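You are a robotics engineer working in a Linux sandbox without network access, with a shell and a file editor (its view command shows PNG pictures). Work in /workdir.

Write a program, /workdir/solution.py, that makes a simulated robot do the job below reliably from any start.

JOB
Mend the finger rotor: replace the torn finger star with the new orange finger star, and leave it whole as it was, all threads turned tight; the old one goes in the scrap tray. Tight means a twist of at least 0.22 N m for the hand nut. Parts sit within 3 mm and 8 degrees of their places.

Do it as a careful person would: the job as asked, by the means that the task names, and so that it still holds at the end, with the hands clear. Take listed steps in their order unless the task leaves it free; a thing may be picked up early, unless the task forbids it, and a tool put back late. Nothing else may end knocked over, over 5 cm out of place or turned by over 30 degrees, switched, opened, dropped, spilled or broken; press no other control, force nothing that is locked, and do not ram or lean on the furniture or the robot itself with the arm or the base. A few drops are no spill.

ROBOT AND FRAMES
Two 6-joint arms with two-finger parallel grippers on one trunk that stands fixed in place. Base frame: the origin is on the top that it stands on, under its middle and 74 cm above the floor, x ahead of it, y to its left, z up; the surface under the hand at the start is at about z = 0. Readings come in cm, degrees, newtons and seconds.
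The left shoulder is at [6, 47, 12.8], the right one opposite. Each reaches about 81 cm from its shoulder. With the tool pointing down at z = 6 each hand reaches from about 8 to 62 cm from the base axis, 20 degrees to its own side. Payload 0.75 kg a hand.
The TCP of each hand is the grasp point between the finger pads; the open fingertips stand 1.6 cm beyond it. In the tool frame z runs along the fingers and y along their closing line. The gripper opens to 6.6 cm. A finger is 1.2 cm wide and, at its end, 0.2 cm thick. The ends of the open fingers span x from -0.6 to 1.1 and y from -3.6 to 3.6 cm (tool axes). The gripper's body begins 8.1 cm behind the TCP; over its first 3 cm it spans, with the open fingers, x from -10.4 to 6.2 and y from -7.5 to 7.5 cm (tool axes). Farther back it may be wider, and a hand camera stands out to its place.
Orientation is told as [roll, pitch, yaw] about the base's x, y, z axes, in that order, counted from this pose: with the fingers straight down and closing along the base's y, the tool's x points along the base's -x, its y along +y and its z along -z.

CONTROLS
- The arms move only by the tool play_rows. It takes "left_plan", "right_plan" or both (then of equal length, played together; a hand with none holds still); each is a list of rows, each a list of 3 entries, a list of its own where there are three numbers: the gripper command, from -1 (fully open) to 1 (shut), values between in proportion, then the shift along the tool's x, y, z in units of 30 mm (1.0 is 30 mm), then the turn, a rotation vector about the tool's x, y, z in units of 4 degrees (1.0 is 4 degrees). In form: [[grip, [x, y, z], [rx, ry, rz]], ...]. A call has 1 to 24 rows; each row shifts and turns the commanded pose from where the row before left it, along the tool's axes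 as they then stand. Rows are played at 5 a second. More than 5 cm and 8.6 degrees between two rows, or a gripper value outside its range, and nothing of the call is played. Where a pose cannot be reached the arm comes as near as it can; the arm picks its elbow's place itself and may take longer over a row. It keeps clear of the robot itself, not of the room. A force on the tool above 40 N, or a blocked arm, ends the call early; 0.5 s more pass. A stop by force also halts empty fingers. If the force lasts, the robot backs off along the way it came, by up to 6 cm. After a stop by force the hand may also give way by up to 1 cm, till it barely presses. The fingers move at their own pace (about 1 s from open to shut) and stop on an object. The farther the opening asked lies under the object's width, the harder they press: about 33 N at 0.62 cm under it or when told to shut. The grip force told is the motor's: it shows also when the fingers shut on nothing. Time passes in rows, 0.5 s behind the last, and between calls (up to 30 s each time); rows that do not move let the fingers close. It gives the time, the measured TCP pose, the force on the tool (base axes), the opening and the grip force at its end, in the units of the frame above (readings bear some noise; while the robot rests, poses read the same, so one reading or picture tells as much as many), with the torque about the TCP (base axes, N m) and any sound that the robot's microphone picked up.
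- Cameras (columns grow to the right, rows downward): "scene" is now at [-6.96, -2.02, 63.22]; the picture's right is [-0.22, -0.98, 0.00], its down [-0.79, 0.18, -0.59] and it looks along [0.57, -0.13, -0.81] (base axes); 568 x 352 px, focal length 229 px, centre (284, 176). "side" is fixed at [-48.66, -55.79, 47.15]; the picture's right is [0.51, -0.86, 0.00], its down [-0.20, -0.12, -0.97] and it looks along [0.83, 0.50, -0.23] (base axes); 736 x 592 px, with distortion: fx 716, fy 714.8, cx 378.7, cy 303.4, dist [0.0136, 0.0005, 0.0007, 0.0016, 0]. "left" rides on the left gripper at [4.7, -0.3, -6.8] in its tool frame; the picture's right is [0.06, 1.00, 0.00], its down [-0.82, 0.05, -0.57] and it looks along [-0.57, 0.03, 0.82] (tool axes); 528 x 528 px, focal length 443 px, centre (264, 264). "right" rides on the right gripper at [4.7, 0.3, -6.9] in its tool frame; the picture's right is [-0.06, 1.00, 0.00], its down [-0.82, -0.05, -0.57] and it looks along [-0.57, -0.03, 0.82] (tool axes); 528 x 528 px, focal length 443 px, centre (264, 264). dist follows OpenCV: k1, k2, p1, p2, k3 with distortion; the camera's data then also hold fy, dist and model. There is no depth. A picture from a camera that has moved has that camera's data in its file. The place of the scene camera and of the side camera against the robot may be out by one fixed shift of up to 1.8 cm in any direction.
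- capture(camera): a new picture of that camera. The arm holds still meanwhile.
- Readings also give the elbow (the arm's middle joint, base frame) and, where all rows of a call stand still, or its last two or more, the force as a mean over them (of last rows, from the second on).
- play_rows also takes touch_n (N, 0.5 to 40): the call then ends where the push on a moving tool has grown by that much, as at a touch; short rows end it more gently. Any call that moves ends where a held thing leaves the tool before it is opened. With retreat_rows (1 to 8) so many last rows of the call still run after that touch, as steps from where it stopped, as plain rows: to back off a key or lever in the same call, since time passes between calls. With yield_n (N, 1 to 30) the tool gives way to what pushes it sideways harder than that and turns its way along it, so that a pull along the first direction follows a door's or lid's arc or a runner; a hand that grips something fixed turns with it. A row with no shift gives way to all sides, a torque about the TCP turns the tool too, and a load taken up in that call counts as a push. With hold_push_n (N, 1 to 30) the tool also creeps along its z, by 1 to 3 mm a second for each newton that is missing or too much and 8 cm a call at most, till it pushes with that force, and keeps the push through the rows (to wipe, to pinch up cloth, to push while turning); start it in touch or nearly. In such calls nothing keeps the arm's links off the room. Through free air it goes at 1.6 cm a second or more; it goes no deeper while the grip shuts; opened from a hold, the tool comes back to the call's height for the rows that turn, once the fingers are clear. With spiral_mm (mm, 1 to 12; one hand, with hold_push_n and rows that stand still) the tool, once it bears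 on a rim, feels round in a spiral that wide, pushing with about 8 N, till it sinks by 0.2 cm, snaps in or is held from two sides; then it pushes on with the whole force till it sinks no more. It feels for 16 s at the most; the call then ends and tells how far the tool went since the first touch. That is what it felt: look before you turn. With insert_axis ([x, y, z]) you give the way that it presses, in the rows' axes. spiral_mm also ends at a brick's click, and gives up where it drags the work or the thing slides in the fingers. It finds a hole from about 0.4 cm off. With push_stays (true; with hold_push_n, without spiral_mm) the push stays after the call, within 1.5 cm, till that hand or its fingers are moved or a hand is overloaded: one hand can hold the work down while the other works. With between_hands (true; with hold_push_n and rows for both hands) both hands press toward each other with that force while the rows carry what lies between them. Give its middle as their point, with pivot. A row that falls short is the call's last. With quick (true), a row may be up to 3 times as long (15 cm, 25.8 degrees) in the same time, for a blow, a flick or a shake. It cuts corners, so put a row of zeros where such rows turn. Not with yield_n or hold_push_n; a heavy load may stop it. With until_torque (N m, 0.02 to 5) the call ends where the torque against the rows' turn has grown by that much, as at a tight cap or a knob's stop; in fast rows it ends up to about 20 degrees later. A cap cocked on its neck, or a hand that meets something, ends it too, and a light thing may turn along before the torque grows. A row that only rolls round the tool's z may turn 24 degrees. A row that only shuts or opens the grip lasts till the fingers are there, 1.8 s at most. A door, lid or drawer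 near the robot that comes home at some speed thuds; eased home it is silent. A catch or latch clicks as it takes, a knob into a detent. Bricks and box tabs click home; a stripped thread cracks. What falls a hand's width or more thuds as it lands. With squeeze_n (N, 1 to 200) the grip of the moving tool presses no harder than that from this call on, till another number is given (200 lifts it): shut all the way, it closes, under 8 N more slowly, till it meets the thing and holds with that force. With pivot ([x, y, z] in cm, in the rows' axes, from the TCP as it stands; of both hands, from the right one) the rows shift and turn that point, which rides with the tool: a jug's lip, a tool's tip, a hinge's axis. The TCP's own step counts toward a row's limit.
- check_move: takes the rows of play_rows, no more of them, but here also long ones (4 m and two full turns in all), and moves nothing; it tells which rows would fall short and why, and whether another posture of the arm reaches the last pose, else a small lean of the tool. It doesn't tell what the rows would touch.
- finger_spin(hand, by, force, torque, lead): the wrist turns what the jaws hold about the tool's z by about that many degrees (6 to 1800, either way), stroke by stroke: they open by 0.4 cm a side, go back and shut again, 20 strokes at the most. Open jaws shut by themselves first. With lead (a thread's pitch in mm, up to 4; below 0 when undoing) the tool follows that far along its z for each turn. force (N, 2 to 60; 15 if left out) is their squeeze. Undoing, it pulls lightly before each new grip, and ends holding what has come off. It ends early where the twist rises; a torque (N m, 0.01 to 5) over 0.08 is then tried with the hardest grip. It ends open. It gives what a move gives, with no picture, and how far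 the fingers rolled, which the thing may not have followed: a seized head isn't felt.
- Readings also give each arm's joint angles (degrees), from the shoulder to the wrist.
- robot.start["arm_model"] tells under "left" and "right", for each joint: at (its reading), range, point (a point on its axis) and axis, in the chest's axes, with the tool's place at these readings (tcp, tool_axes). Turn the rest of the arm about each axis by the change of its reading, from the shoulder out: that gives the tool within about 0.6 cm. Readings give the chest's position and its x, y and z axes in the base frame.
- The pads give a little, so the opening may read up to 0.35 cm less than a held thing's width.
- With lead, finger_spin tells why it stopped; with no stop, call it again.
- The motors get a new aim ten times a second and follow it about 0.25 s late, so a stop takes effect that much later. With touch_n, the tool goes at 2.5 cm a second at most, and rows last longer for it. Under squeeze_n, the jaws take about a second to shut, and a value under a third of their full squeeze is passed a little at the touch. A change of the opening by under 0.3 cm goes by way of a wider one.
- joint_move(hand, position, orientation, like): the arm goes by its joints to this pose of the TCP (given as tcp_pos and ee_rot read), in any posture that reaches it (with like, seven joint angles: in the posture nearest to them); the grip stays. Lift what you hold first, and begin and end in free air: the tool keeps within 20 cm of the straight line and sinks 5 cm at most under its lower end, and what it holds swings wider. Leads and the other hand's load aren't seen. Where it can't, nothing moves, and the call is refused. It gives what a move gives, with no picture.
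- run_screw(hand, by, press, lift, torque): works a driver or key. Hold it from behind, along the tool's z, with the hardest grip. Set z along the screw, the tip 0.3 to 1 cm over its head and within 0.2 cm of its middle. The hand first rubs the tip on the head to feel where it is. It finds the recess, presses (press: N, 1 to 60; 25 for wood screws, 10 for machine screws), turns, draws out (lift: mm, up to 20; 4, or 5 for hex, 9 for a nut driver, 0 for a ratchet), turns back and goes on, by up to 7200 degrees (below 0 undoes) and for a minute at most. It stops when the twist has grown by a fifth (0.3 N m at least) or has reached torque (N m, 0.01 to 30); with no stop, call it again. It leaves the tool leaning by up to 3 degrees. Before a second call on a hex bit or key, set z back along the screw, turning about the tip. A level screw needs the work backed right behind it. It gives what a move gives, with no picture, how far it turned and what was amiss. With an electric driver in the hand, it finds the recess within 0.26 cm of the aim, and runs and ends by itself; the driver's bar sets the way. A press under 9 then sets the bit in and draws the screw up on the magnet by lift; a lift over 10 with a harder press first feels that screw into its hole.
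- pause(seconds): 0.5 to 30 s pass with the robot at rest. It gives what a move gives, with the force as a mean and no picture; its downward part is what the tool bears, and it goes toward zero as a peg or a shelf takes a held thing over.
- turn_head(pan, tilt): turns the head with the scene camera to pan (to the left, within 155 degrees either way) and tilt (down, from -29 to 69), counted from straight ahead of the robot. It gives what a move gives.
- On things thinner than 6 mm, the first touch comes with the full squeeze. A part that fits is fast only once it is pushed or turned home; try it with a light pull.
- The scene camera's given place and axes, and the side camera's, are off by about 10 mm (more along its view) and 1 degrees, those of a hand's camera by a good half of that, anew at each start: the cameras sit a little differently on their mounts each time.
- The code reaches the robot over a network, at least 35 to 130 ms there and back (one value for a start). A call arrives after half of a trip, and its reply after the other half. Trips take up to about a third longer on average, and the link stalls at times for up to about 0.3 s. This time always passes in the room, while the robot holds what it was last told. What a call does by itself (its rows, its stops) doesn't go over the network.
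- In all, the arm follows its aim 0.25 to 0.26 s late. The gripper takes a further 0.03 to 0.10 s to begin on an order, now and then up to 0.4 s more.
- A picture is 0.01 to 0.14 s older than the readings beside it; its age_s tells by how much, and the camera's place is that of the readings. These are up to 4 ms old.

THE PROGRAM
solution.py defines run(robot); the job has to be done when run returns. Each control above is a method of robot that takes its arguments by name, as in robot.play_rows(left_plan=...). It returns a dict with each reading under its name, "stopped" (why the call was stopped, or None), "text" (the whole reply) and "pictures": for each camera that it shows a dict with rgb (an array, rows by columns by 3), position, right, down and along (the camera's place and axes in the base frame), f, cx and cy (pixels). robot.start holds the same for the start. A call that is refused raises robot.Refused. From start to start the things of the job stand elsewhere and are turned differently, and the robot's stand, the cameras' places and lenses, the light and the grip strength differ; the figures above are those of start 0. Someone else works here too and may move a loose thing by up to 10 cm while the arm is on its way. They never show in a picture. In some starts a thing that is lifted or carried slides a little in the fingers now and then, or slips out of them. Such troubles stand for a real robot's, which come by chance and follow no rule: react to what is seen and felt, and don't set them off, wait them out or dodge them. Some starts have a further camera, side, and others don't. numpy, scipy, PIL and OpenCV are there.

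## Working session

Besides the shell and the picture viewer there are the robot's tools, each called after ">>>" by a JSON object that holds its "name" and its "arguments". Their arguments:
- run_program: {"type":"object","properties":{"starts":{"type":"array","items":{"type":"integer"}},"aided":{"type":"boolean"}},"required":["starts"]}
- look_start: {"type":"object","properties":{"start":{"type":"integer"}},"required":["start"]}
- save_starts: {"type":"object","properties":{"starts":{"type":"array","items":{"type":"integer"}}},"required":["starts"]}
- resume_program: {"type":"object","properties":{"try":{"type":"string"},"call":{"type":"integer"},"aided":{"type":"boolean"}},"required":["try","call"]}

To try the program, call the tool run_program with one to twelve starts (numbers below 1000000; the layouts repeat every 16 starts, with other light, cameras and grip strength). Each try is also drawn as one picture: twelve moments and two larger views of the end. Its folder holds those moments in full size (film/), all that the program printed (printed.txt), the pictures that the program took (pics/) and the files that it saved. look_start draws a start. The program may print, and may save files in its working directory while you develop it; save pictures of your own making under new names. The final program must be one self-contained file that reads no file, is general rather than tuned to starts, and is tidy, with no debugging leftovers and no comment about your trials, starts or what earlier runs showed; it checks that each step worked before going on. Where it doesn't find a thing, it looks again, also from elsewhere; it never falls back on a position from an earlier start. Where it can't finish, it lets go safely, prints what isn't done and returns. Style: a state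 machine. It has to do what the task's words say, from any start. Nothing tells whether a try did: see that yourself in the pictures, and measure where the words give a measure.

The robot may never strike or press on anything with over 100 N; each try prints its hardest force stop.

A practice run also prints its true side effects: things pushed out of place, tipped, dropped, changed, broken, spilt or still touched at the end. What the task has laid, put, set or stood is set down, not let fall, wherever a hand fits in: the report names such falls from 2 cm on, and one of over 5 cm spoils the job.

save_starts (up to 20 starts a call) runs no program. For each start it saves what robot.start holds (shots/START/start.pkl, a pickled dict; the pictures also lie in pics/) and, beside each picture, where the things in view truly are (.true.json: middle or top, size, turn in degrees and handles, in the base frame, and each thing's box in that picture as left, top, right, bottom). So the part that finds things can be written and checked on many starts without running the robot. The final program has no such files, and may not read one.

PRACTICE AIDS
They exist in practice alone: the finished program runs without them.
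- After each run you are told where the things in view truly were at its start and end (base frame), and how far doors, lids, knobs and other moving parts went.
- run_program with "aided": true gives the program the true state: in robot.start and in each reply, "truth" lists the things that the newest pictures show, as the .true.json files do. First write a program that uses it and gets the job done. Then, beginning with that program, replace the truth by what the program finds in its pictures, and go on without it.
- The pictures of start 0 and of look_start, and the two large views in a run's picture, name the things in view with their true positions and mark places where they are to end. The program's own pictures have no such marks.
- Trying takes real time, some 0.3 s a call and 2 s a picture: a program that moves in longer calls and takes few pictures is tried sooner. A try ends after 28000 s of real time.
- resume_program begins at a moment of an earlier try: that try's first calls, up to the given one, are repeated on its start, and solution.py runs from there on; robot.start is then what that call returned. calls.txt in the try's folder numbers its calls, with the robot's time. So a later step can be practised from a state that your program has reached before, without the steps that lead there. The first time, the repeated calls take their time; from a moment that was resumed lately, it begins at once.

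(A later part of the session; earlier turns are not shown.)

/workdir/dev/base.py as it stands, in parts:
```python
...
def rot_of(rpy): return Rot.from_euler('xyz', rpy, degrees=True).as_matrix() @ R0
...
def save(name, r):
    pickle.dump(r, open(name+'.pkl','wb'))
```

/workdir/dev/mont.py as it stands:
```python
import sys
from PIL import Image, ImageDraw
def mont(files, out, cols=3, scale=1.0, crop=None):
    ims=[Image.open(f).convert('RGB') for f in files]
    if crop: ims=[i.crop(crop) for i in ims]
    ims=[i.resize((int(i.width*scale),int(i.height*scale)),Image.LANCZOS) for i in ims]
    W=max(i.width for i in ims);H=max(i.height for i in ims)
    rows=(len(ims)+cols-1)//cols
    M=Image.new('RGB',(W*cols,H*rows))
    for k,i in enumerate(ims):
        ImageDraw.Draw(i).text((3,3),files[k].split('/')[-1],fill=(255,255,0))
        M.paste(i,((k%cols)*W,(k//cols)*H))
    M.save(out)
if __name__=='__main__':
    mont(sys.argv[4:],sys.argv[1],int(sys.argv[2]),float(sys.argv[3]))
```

```bash
cd /workdir; cat runs/003_start0/printed.txt | cut -c1-420 | sed 's/ stop None.*//' | head -70; P=runs/003_start0/pics; ls $P/*.png; python3 dev/mont.py v/b.png 3 0.9 $(ls $P/*.png | grep -v 000_)
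```

```text
{'stopped': None, 'text': 'every row is in reach', 'every row is in reach': '', 'truth': [{'name': 'orange finger star', 'centre': [23.5, 5.0, 4.2], 'size': [15.0, 13.4, 2.4], 'yaw': -90.0, 'tilt': 0, 'foot_top_z': [3.0, 5.4]}, {'name': 'spacer', 'centre': [23.5, 5.0, 6.2], 'size': [3.8, 3.8, 1.6], 'yaw': -90.0, 'tilt': 0, 'foot_top_z': [5.4, 7.0]}, {'name': 'green finger star', 'centre': [23.5, 5.0, 8.2], 'size': [1
right hand would fall short: row 1 (row 1: joint 5 at its end (1 is at the shoulder); short by 6.4 cm and 0.0 degrees; no clear posture reaches the last pose from here; it does with the tool turned by [30.0, 0.0, 0.0] degrees about the base axes)
go [23.5, 20, 31] [0, 0, 0]
left n 12 t 3.1 p [23.17 20.34 30.98] rot [0.7, 0.1, -0.1] F [-3.5, 6.1, -5.4] T [0.19, 0.19, -0.01] w 6.6 0.1
go [23.5, 5, 31] [0, 0, 0]
left n 7 t 5.1 p [23.85  4.73 30.98] rot [0.1, -0.3, 0.0] F [-5.1, 13.8, -10.4] T [-0.19, -0.03, -0.09] w 6.6 0.1
left n 2 t 6.0 p [23.89  4.6  31.04] rot [-0.1, -0.4, 0.1] F [-6.0, 15.0, -10.8] T [-0.24, -0.02, -0.02] w 6.6 0.1
left n 2 t 7.0 p [23.89  4.59 31.05] rot [-0.1, -0.4, 0.1] F [-6.1, 13.4, -10.2] T [-0.22, -0.03, -0.02] w 6.6 0.0
left n 2 t 8.0 p [23.88  4.59 31.05] rot [-0.1, -0.4, 0.0] F [-4.7, 13.3, -9.7] T [-0.24, -0.02, -0.03] w 6.6 0.1
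left n 2 t 8.9 p [23.88  4.58 31.06] rot [-0.1, -0.4, 0.0] F [-5.6, 12.3, -7.9] T [-0.24, -0.08, -0.04] w 6.6 0.1
pause [23.88  4.57 31.06]
[0.1, 0, 0]
left n 3 t 12.7 p [23.63  4.48 31.02] rot [-0.1, -0.4, 0.1] F [-0.8, 1.4, 0.7] T [-0.05, 0.03, -0.09] w 6.6 0.0
[0.1, 0, 0]
left n 3 t 13.8 p [23.4   4.33 30.32] rot [0.9, 0.0, 0.1] F [2.6, -6.6, 3.6] T [0.06, 0.08, -0.07] w 6.6 0.1
[0.1, 0, 0]
left n 3 t 15.0 p [23.18  4.22 30.1 ] rot [1.2, 0.1, 0.0] F [5.4, -11.9, 9.0] T [0.2, 0.1, 0.02] w 6.6 0.2
[-0.1, 0, 0]
left n 3 t 16.2 p [23.22  4.25 30.1 ] rot [1.2, 0.1, 0.1] F [-2.0, 4.7, -5.0] T [-0.09, 0.04, 0.02] w 6.6 0.0
[-0.1, 0, 0]
left n 3 t 17.4 p [23.48  4.38 30.6 ] rot [0.5, -0.2, 0.1] F [-4.8, 10.8, -9.4] T [-0.25, -0.03, 0.0] w 6.6 0.1
[-0.1, 0, 0]
left n 3 t 18.5 p [23.76  4.51 31.02] rot [-0.1, -0.4, 0.2] F [-6.2, 15.2, -11.1] T [-0.26, -0.09, -0.01] w 6.6 0.1
[0, 0.1, 0]
left n 3 t 19.7 p [23.8   4.5  30.26] rot [1.0, 0.0, 0.2] F [4.2, -10.7, 8.4] T [0.24, 0.13, 0.01] w 6.6 0.0
[0, 0.1, 0]
left n 3 t 20.8 p [23.92  4.53 29.51] rot [1.9, 0.4, 0.2] F [8.6, -18.8, 11.3] T [0.2, 0.1, 0.02] w 6.6 0.0
[0, 0.1, 0]
left n 3 t 22.0 p [23.92  4.81 29.38] rot [1.9, 0.4, 0.2] F [7.5, -18.3, 11.1] T [0.2, 0.11, 0.07] w 6.6 0.1
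[0, -0.1, 0]
left n 3 t 23.1 p [23.93  4.83 30.02] rot [1.2, 0.1, 0.2] F [-2.6, 6.8, -7.3] T [-0.23, -0.07, -0.02] w 6.6 0.0
[0, -0.1, 0]
left n 3 t 24.3 p [23.86  4.92 31.02] rot [0.0, -0.4, 0.2] F [-5.9, 15.2, -10.9] T [-0.25, -0.05, -0.02] w 6.6 0.1
[0, -0.1, 0]
left n 3 t 25.5 p [23.81  4.72 31.03] rot [0.0, -0.4, 0.1] F [-5.6, 15.6, -10.0] T [-0.23, -0.06, -0.05] w 6.6 0.1
[0, 0, 0.1]
left n 3 t 26.6 p [23.83  4.58 30.56] rot [0.3, -0.3, 0.1] F [0.6, 0.9, 1.9] T [0.14, 0.07, -0.01] w 6.6 0.1
[0, 0, 0.1]
left n 3 t 27.8 p [23.91  4.39 29.8 ] rot [0.9, -0.1, 0.1] F [4.9, -10.5, 9.0] T [0.21, 0.14, -0.02] w 6.6 0.0
[0, 0, 0.1]
left n 3 t 28.9 p [23.99  4.22 29.22] rot [1.2, 0.1, 0.1] F [5.0, -12.5, 9.3] T [0.23, 0.1, -0.03] w 6.6 0.1
[0, 0, -0.1]
left n 3 t 30.1 p [23.94  4.33 29.61] rot [1.0, 0.0, 0.1] F [-4.2, 9.1, -8.5] T [-0.25, -0.07, -0.05] w 6.6 0.1
[0, 0, -0.1]
left n 3 t 31.2 p [23.86  4.54 30.47] rot [0.3, -0.3, 0.1] F [-5.0, 13.0, -10.0] T [-0.26, -0.08, -0.04] w 6.6 0.2
[0, 0, -0.1]
left n 3 t 32.4 p [23.84  4.58 31.12] rot [-0.1, -0.4, 0.1] F [-7.3, 15.0, -11.2] T [-0.27, -0.08, -0.01] w 6.6 0.0
go [23.5, 5, 27] [0, 0, 0]
left n 2 t 33.4 p [23.73  4.53 25.45] rot [1.9, 0.7, 0.1] F [6.9, -16.5, 7.4] T [0.23, 0.0, -0.01] w 6.6 0.0
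left n 3 t 34.5 p [23.7   4.56 25.42] rot [1.8, 0.7, 0.1] F [5.9, -15.5, 7.0] T [0.26, 0.05, -0.01] w 6.6 0.1
go [23.5, 5, 27] [0, 0, 0]
left n 1 t 35.3 p [23.51  5.02 26.8 ] rot [0.5, 0.2, 0.1] F [1.1, -2.2, -5.2] T [-0.24, -0.09, 0.0] w 6.6 0.0
left n 3 t 36.4 p [23.5   5.04 26.85] rot [0.5, 0.2, 0.1] F [1.3, -2.8, -3.8] T [-0.22, -0.12, -0.01] w 6.6 0.1
[67.4, 22.3, 0.0, 51.3, 0.0, 107.0, 67.4]
go [23.5, 5, 24] [0, 0, 0]
left n 2 t 37.5 p [23.52  4.99 24.16] rot [-0.4, -0.2, -0.3] F [7.1, -14.1, 5.2] T [0.23, 0.02, 0.04] w 6.6 0.2
left n 3 t 38.6 p [23.5   5.02 24.13] rot [-0.5, -0.2, -0.3] F [5.8, -14.6, 5.9] T [0.26, 0.02, 0.04] w 6.6 0.0
go [23.5, 5, 24] [0, 0, 0]
left n 1 t 39.4 p [23.39  5.05 24.14] rot [-0.4, 0.0, 0.1] F [-0.7, 0.6, -4.4] T [-0.19, -0.14, 0.0] w 6.6 0.0
left n 3 t 40.5 p [23.39  5.05 24.17] rot [-0.4, 0.0, 0.1] F [0.0, -2.8, -1.2] T [-0.01, -0.07, 0.02] w 6.6 0.0
[67.4, 19.7, 0.0, 60.5, 0.2, 99.4, 67.5]
go [23.5, 5, 27] [0, 0, 60]
left n 9 t 43.0 p [23.31  5.46 28.28] rot [-1.1, 0.7, 59.5] F [-4.7, 13.4, -9.4] T [-0.18, -0.14, -0.01] w 6.6 0.0
left n 3 t 44.1 p [23.35  5.41 28.27] rot [-1.2, 0.8, 59.9] F [-0.7, -0.3, 2.4] T [0.3, 0.05, 0.0] w 6.6 0.0
go [23.5, 5, 27] [0, 0, 60]
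left n 1 t 44.9 p [23.48  5.07 27.24] rot [-0.1, 0.1, 59.8] F [-3.0, 7.0, -2.6] T [0.08, 0.0, -0.03] w 6.6 0.2
left n 3 t 46.0 p [23.48  5.06 27.22] rot [-0.1, 0.1, 59.8] F [-2.7, 7.5, -1.6] T [0.07, -0.04, -0.02] w 6.6 0.0
[67.4, 21.8, 0.0, 51.2, 0.1, 106.8, 127.2]
go [23.5, 5, 27] [0, 0, 120]
left n 9 t 48.3 p [23.46  4.94 26.96] rot [0.0, -0.1, 107.6] F [-3.8, 7.2, -2.2] T [-0.06, 0.05, -0.02] w 6.6 0.1
runs/003_start0/pics/000_left.png
runs/003_start0/pics/000_right.png
runs/003_start0/pics/000_scene.png
runs/003_start0/pics/000_side.png
runs/003_start0/pics/012_left.png
runs/003_start0/pics/039_left.png
runs/003_start0/pics/045_left.png
runs/003_start0/pics/051_left.png
runs/003_start0/pics/057_left.png
runs/003_start0/pics/063_left.png
runs/003_start0/pics/069_left.png
runs/003_start0/pics/075_left.png
runs/003_start0/pics/081_left.png
runs/003_start0/pics/086_right.png
runs/003_start0/pics/089_right.png
runs/003_start0/pics/093_right.png
```

View /workdir/v/b.png

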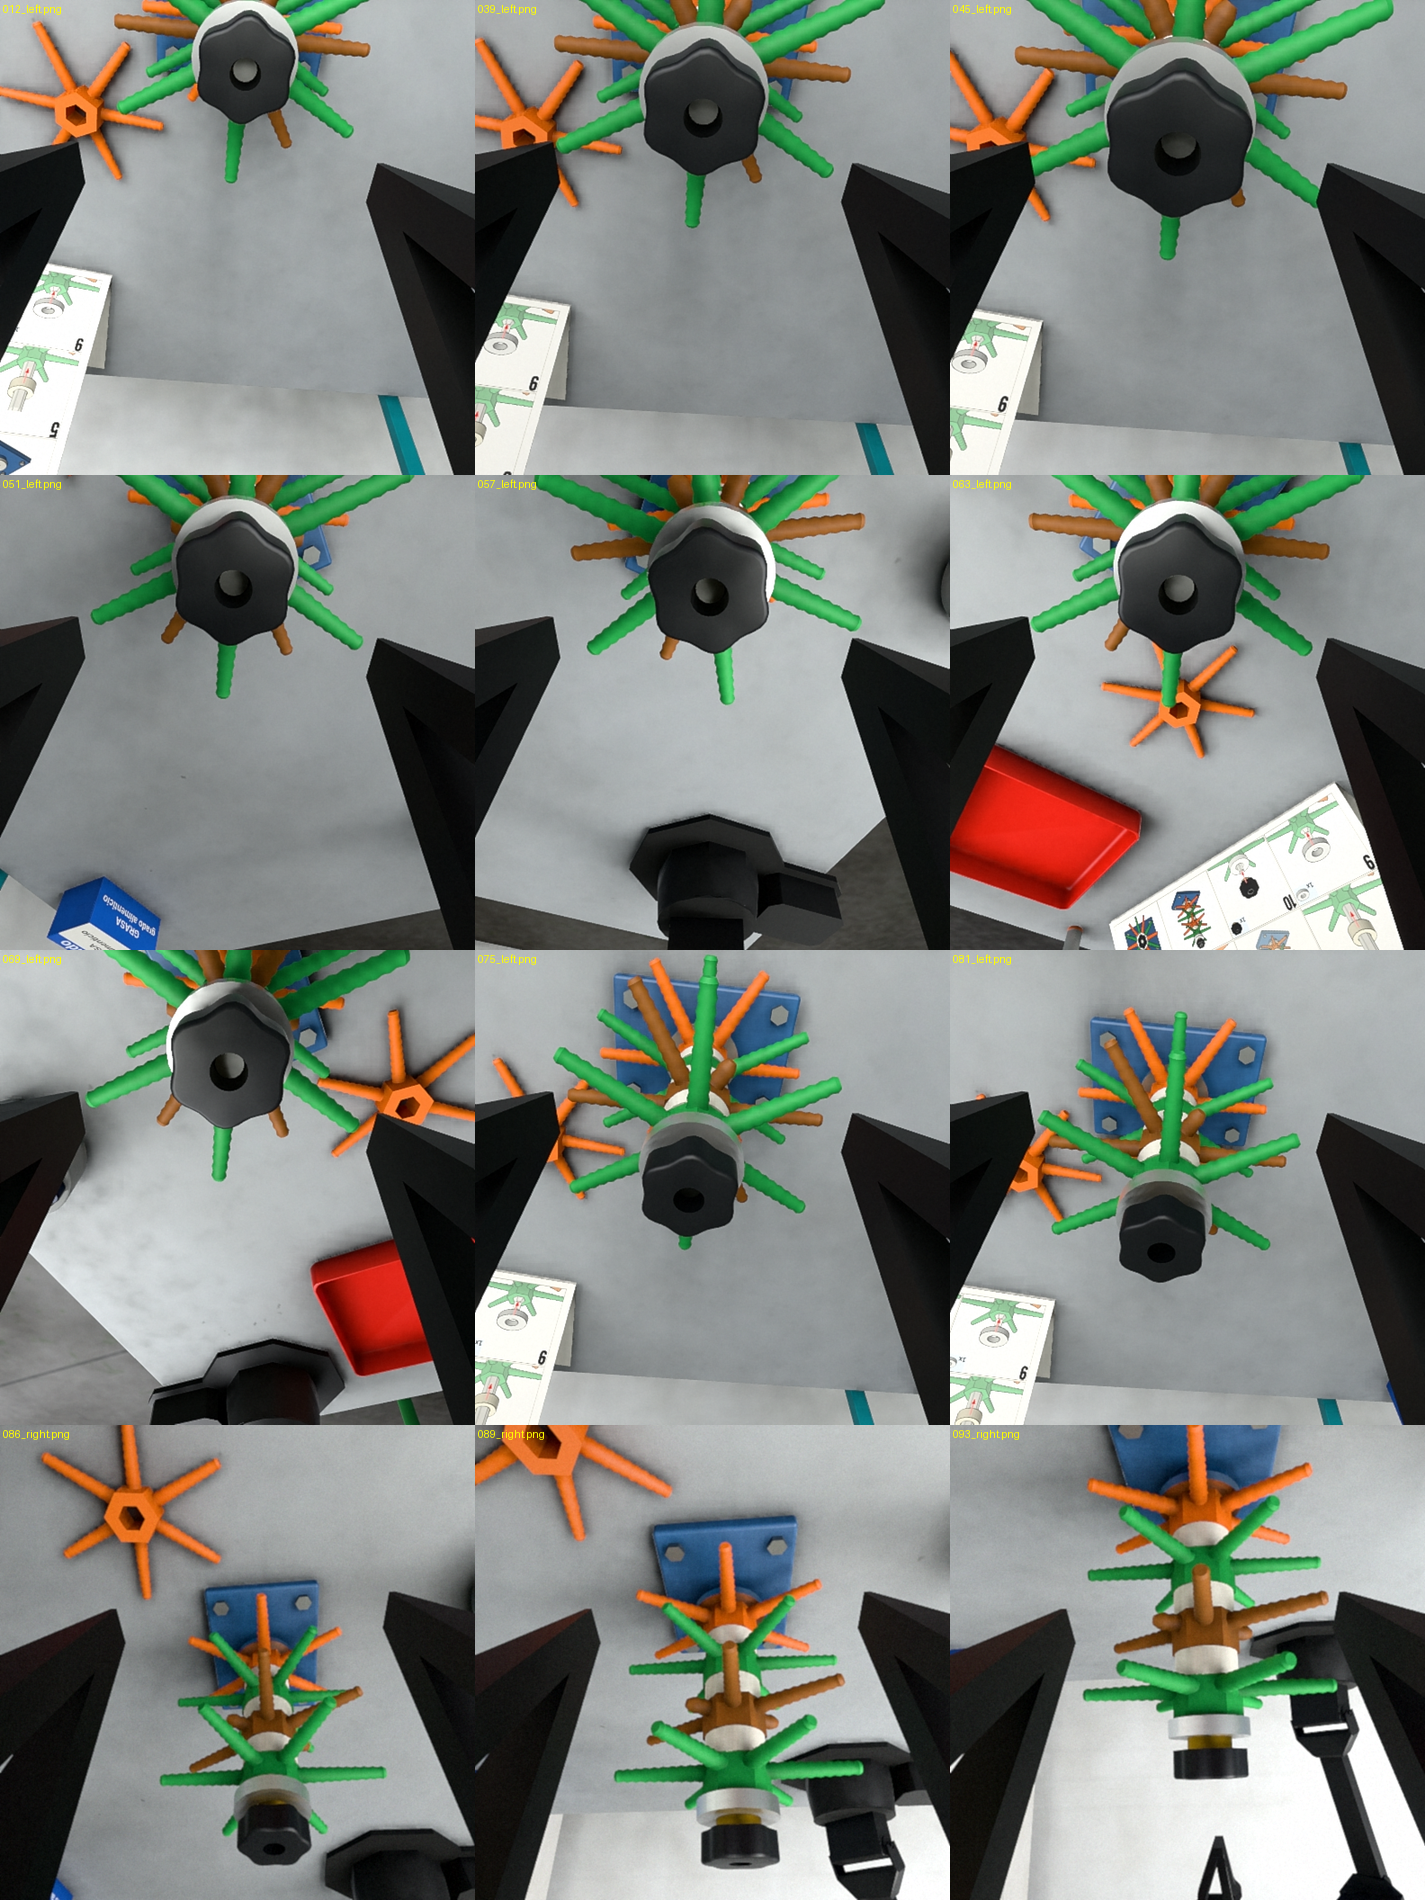

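```bash
cd /workdir; P=runs/003_start0/pics; python3 -c "
from PIL import Image
a=Image.open('$P/093_right.png').crop((130,0,430,420)).resize((900,1260),Image.BICUBIC).rotate(180)
b=Image.open('$P/075_left.png').crop((80,0,420,340)).resize((1020,1020),Image.BICUBIC)
M=Image.new('RGB',(1920,1260)); M.paste(a,(0,0)); M.paste(b,(900,0)); M.save('v/a.png')"
python3 - <<'EOF'
import pickle,numpy as np,sys
sys.path.insert(0,'dev')
from base import *
np.set_printoptions(precision=3,suppress=True,linewidth=200)
for s in range(16):
    d=pickle.load(open(f'shots/{s}/start.pkl','rb'))
    o=[]
    for side in ('left','right'):
        R=rot_of(d[side+'_ee_rot']); p=np.array(d[side+'_tcp_pos']); c=d['pictures'][side]
        o+= [R.T@(c['position']-p), R.T@c['right'], R.T@c['along'], c['f']]
    print(s,*o)
EOF
python3 - <<'EOF'
from PIL import Image
import numpy as np
M=Image.new('RGB',(264*8,264*4))
for s in range(16):
    for k,side in enumerate(('left','right')):
        M.paste(Image.open(f'/workdir/shots/{s}/pics/000_{side}.png').resize((264,264)),((s%8)*264,(s//8+2*k)*264))
M.save('/workdir/v/b.png')
EOF
```

```text
0 [ 4.685 -0.346 -6.796] [0.06  0.998 0.   ] [-0.575  0.035  0.818] 443.1 [ 4.756  0.378 -6.949] [-0.058  0.998 -0.001] [-0.575 -0.033  0.818] 443.1
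1 [ 4.678 -0.21  -6.798] [0.06  0.998 0.   ] [-0.574  0.034  0.818] 443.1 [ 4.676  0.178 -6.898] [-0.06   0.998  0.   ] [-0.574 -0.034  0.818] 443.1
2 [ 4.757 -0.205 -6.777] [0.06  0.998 0.002] [-0.574  0.033  0.818] 443.1 [ 4.606  0.207 -6.949] [-0.059  0.998  0.001] [-0.574 -0.035  0.818] 443.1
3 [ 4.765 -0.298 -6.815] [0.06  0.998 0.001] [-0.573  0.034  0.819] 443.1 [ 4.676  0.372 -6.958] [-0.06   0.998  0.001] [-0.573 -0.035  0.819] 443.1
4 [ 4.656 -0.338 -6.816] [ 0.061  0.998 -0.001] [-0.572  0.035  0.819] 443.1 [ 4.817  0.299 -6.918] [-0.059  0.998  0.   ] [-0.573 -0.034  0.819] 443.1
5 [ 4.647 -0.246 -6.778] [0.061 0.998 0.   ] [-0.575  0.035  0.818] 443.1 [ 4.746  0.192 -6.937] [-0.059  0.998  0.   ] [-0.574 -0.034  0.818] 443.1
6 [ 4.738 -0.24  -6.788] [0.059 0.998 0.   ] [-0.572  0.034  0.819] 443.1 [ 4.656  0.222 -6.897] [-0.059  0.998  0.001] [-0.572 -0.034  0.819] 443.1
7 [ 4.767 -0.206 -6.797] [0.058 0.998 0.001] [-0.575  0.033  0.818] 443.1 [ 4.597  0.212 -6.928] [-0.06   0.998  0.001] [-0.574 -0.035  0.818] 443.1
8 [ 4.767 -0.246 -6.788] [ 0.059  0.998 -0.   ] [-0.575  0.034  0.818] 443.1 [ 4.606  0.29  -6.889] [-0.059  0.998 -0.002] [-0.575 -0.033  0.817] 443.1
9 [ 4.775 -0.348 -6.756] [ 0.06   0.998 -0.   ] [-0.575  0.035  0.818] 443.1 [ 4.686  0.409 -6.939] [-0.059  0.998 -0.   ] [-0.573 -0.034  0.819] 443.1
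10 [ 4.736 -0.345 -6.798] [ 0.062  0.998 -0.   ] [-0.573  0.036  0.819] 443.1 [ 4.668  0.388 -6.921] [-0.059  0.998 -0.001] [-0.573 -0.033  0.819] 443.1
11 [ 4.748 -0.355 -6.779] [ 0.059  0.998 -0.   ] [-0.575  0.034  0.817] 443.1 [ 4.697  0.413 -6.939] [-0.06   0.998 -0.001] [-0.576 -0.034  0.817] 443.1
12 [ 4.768 -0.23  -6.767] [ 0.058  0.998 -0.   ] [-0.575  0.034  0.817] 443.1 [ 4.587  0.244 -6.918] [-0.061  0.998  0.   ] [-0.575 -0.035  0.818] 443.1
13 [ 4.647 -0.214 -6.788] [0.059 0.998 0.001] [-0.575  0.033  0.817] 443.1 [ 4.746  0.188 -6.908] [-0.061  0.998  0.002] [-0.574 -0.036  0.818] 443.1
14 [ 4.668 -0.35  -6.768] [0.061 0.998 0.001] [-0.574  0.034  0.818] 443.1 [ 4.825  0.333 -6.926] [-0.059  0.998 -0.   ] [-0.574 -0.034  0.818] 443.1
15 [ 4.617 -0.246 -6.808] [ 0.059  0.998 -0.001] [-0.572  0.035  0.819] 443.1 [ 4.739  0.172 -6.938] [-0.06   0.998 -0.001] [-0.573 -0.034  0.819] 443.1
```

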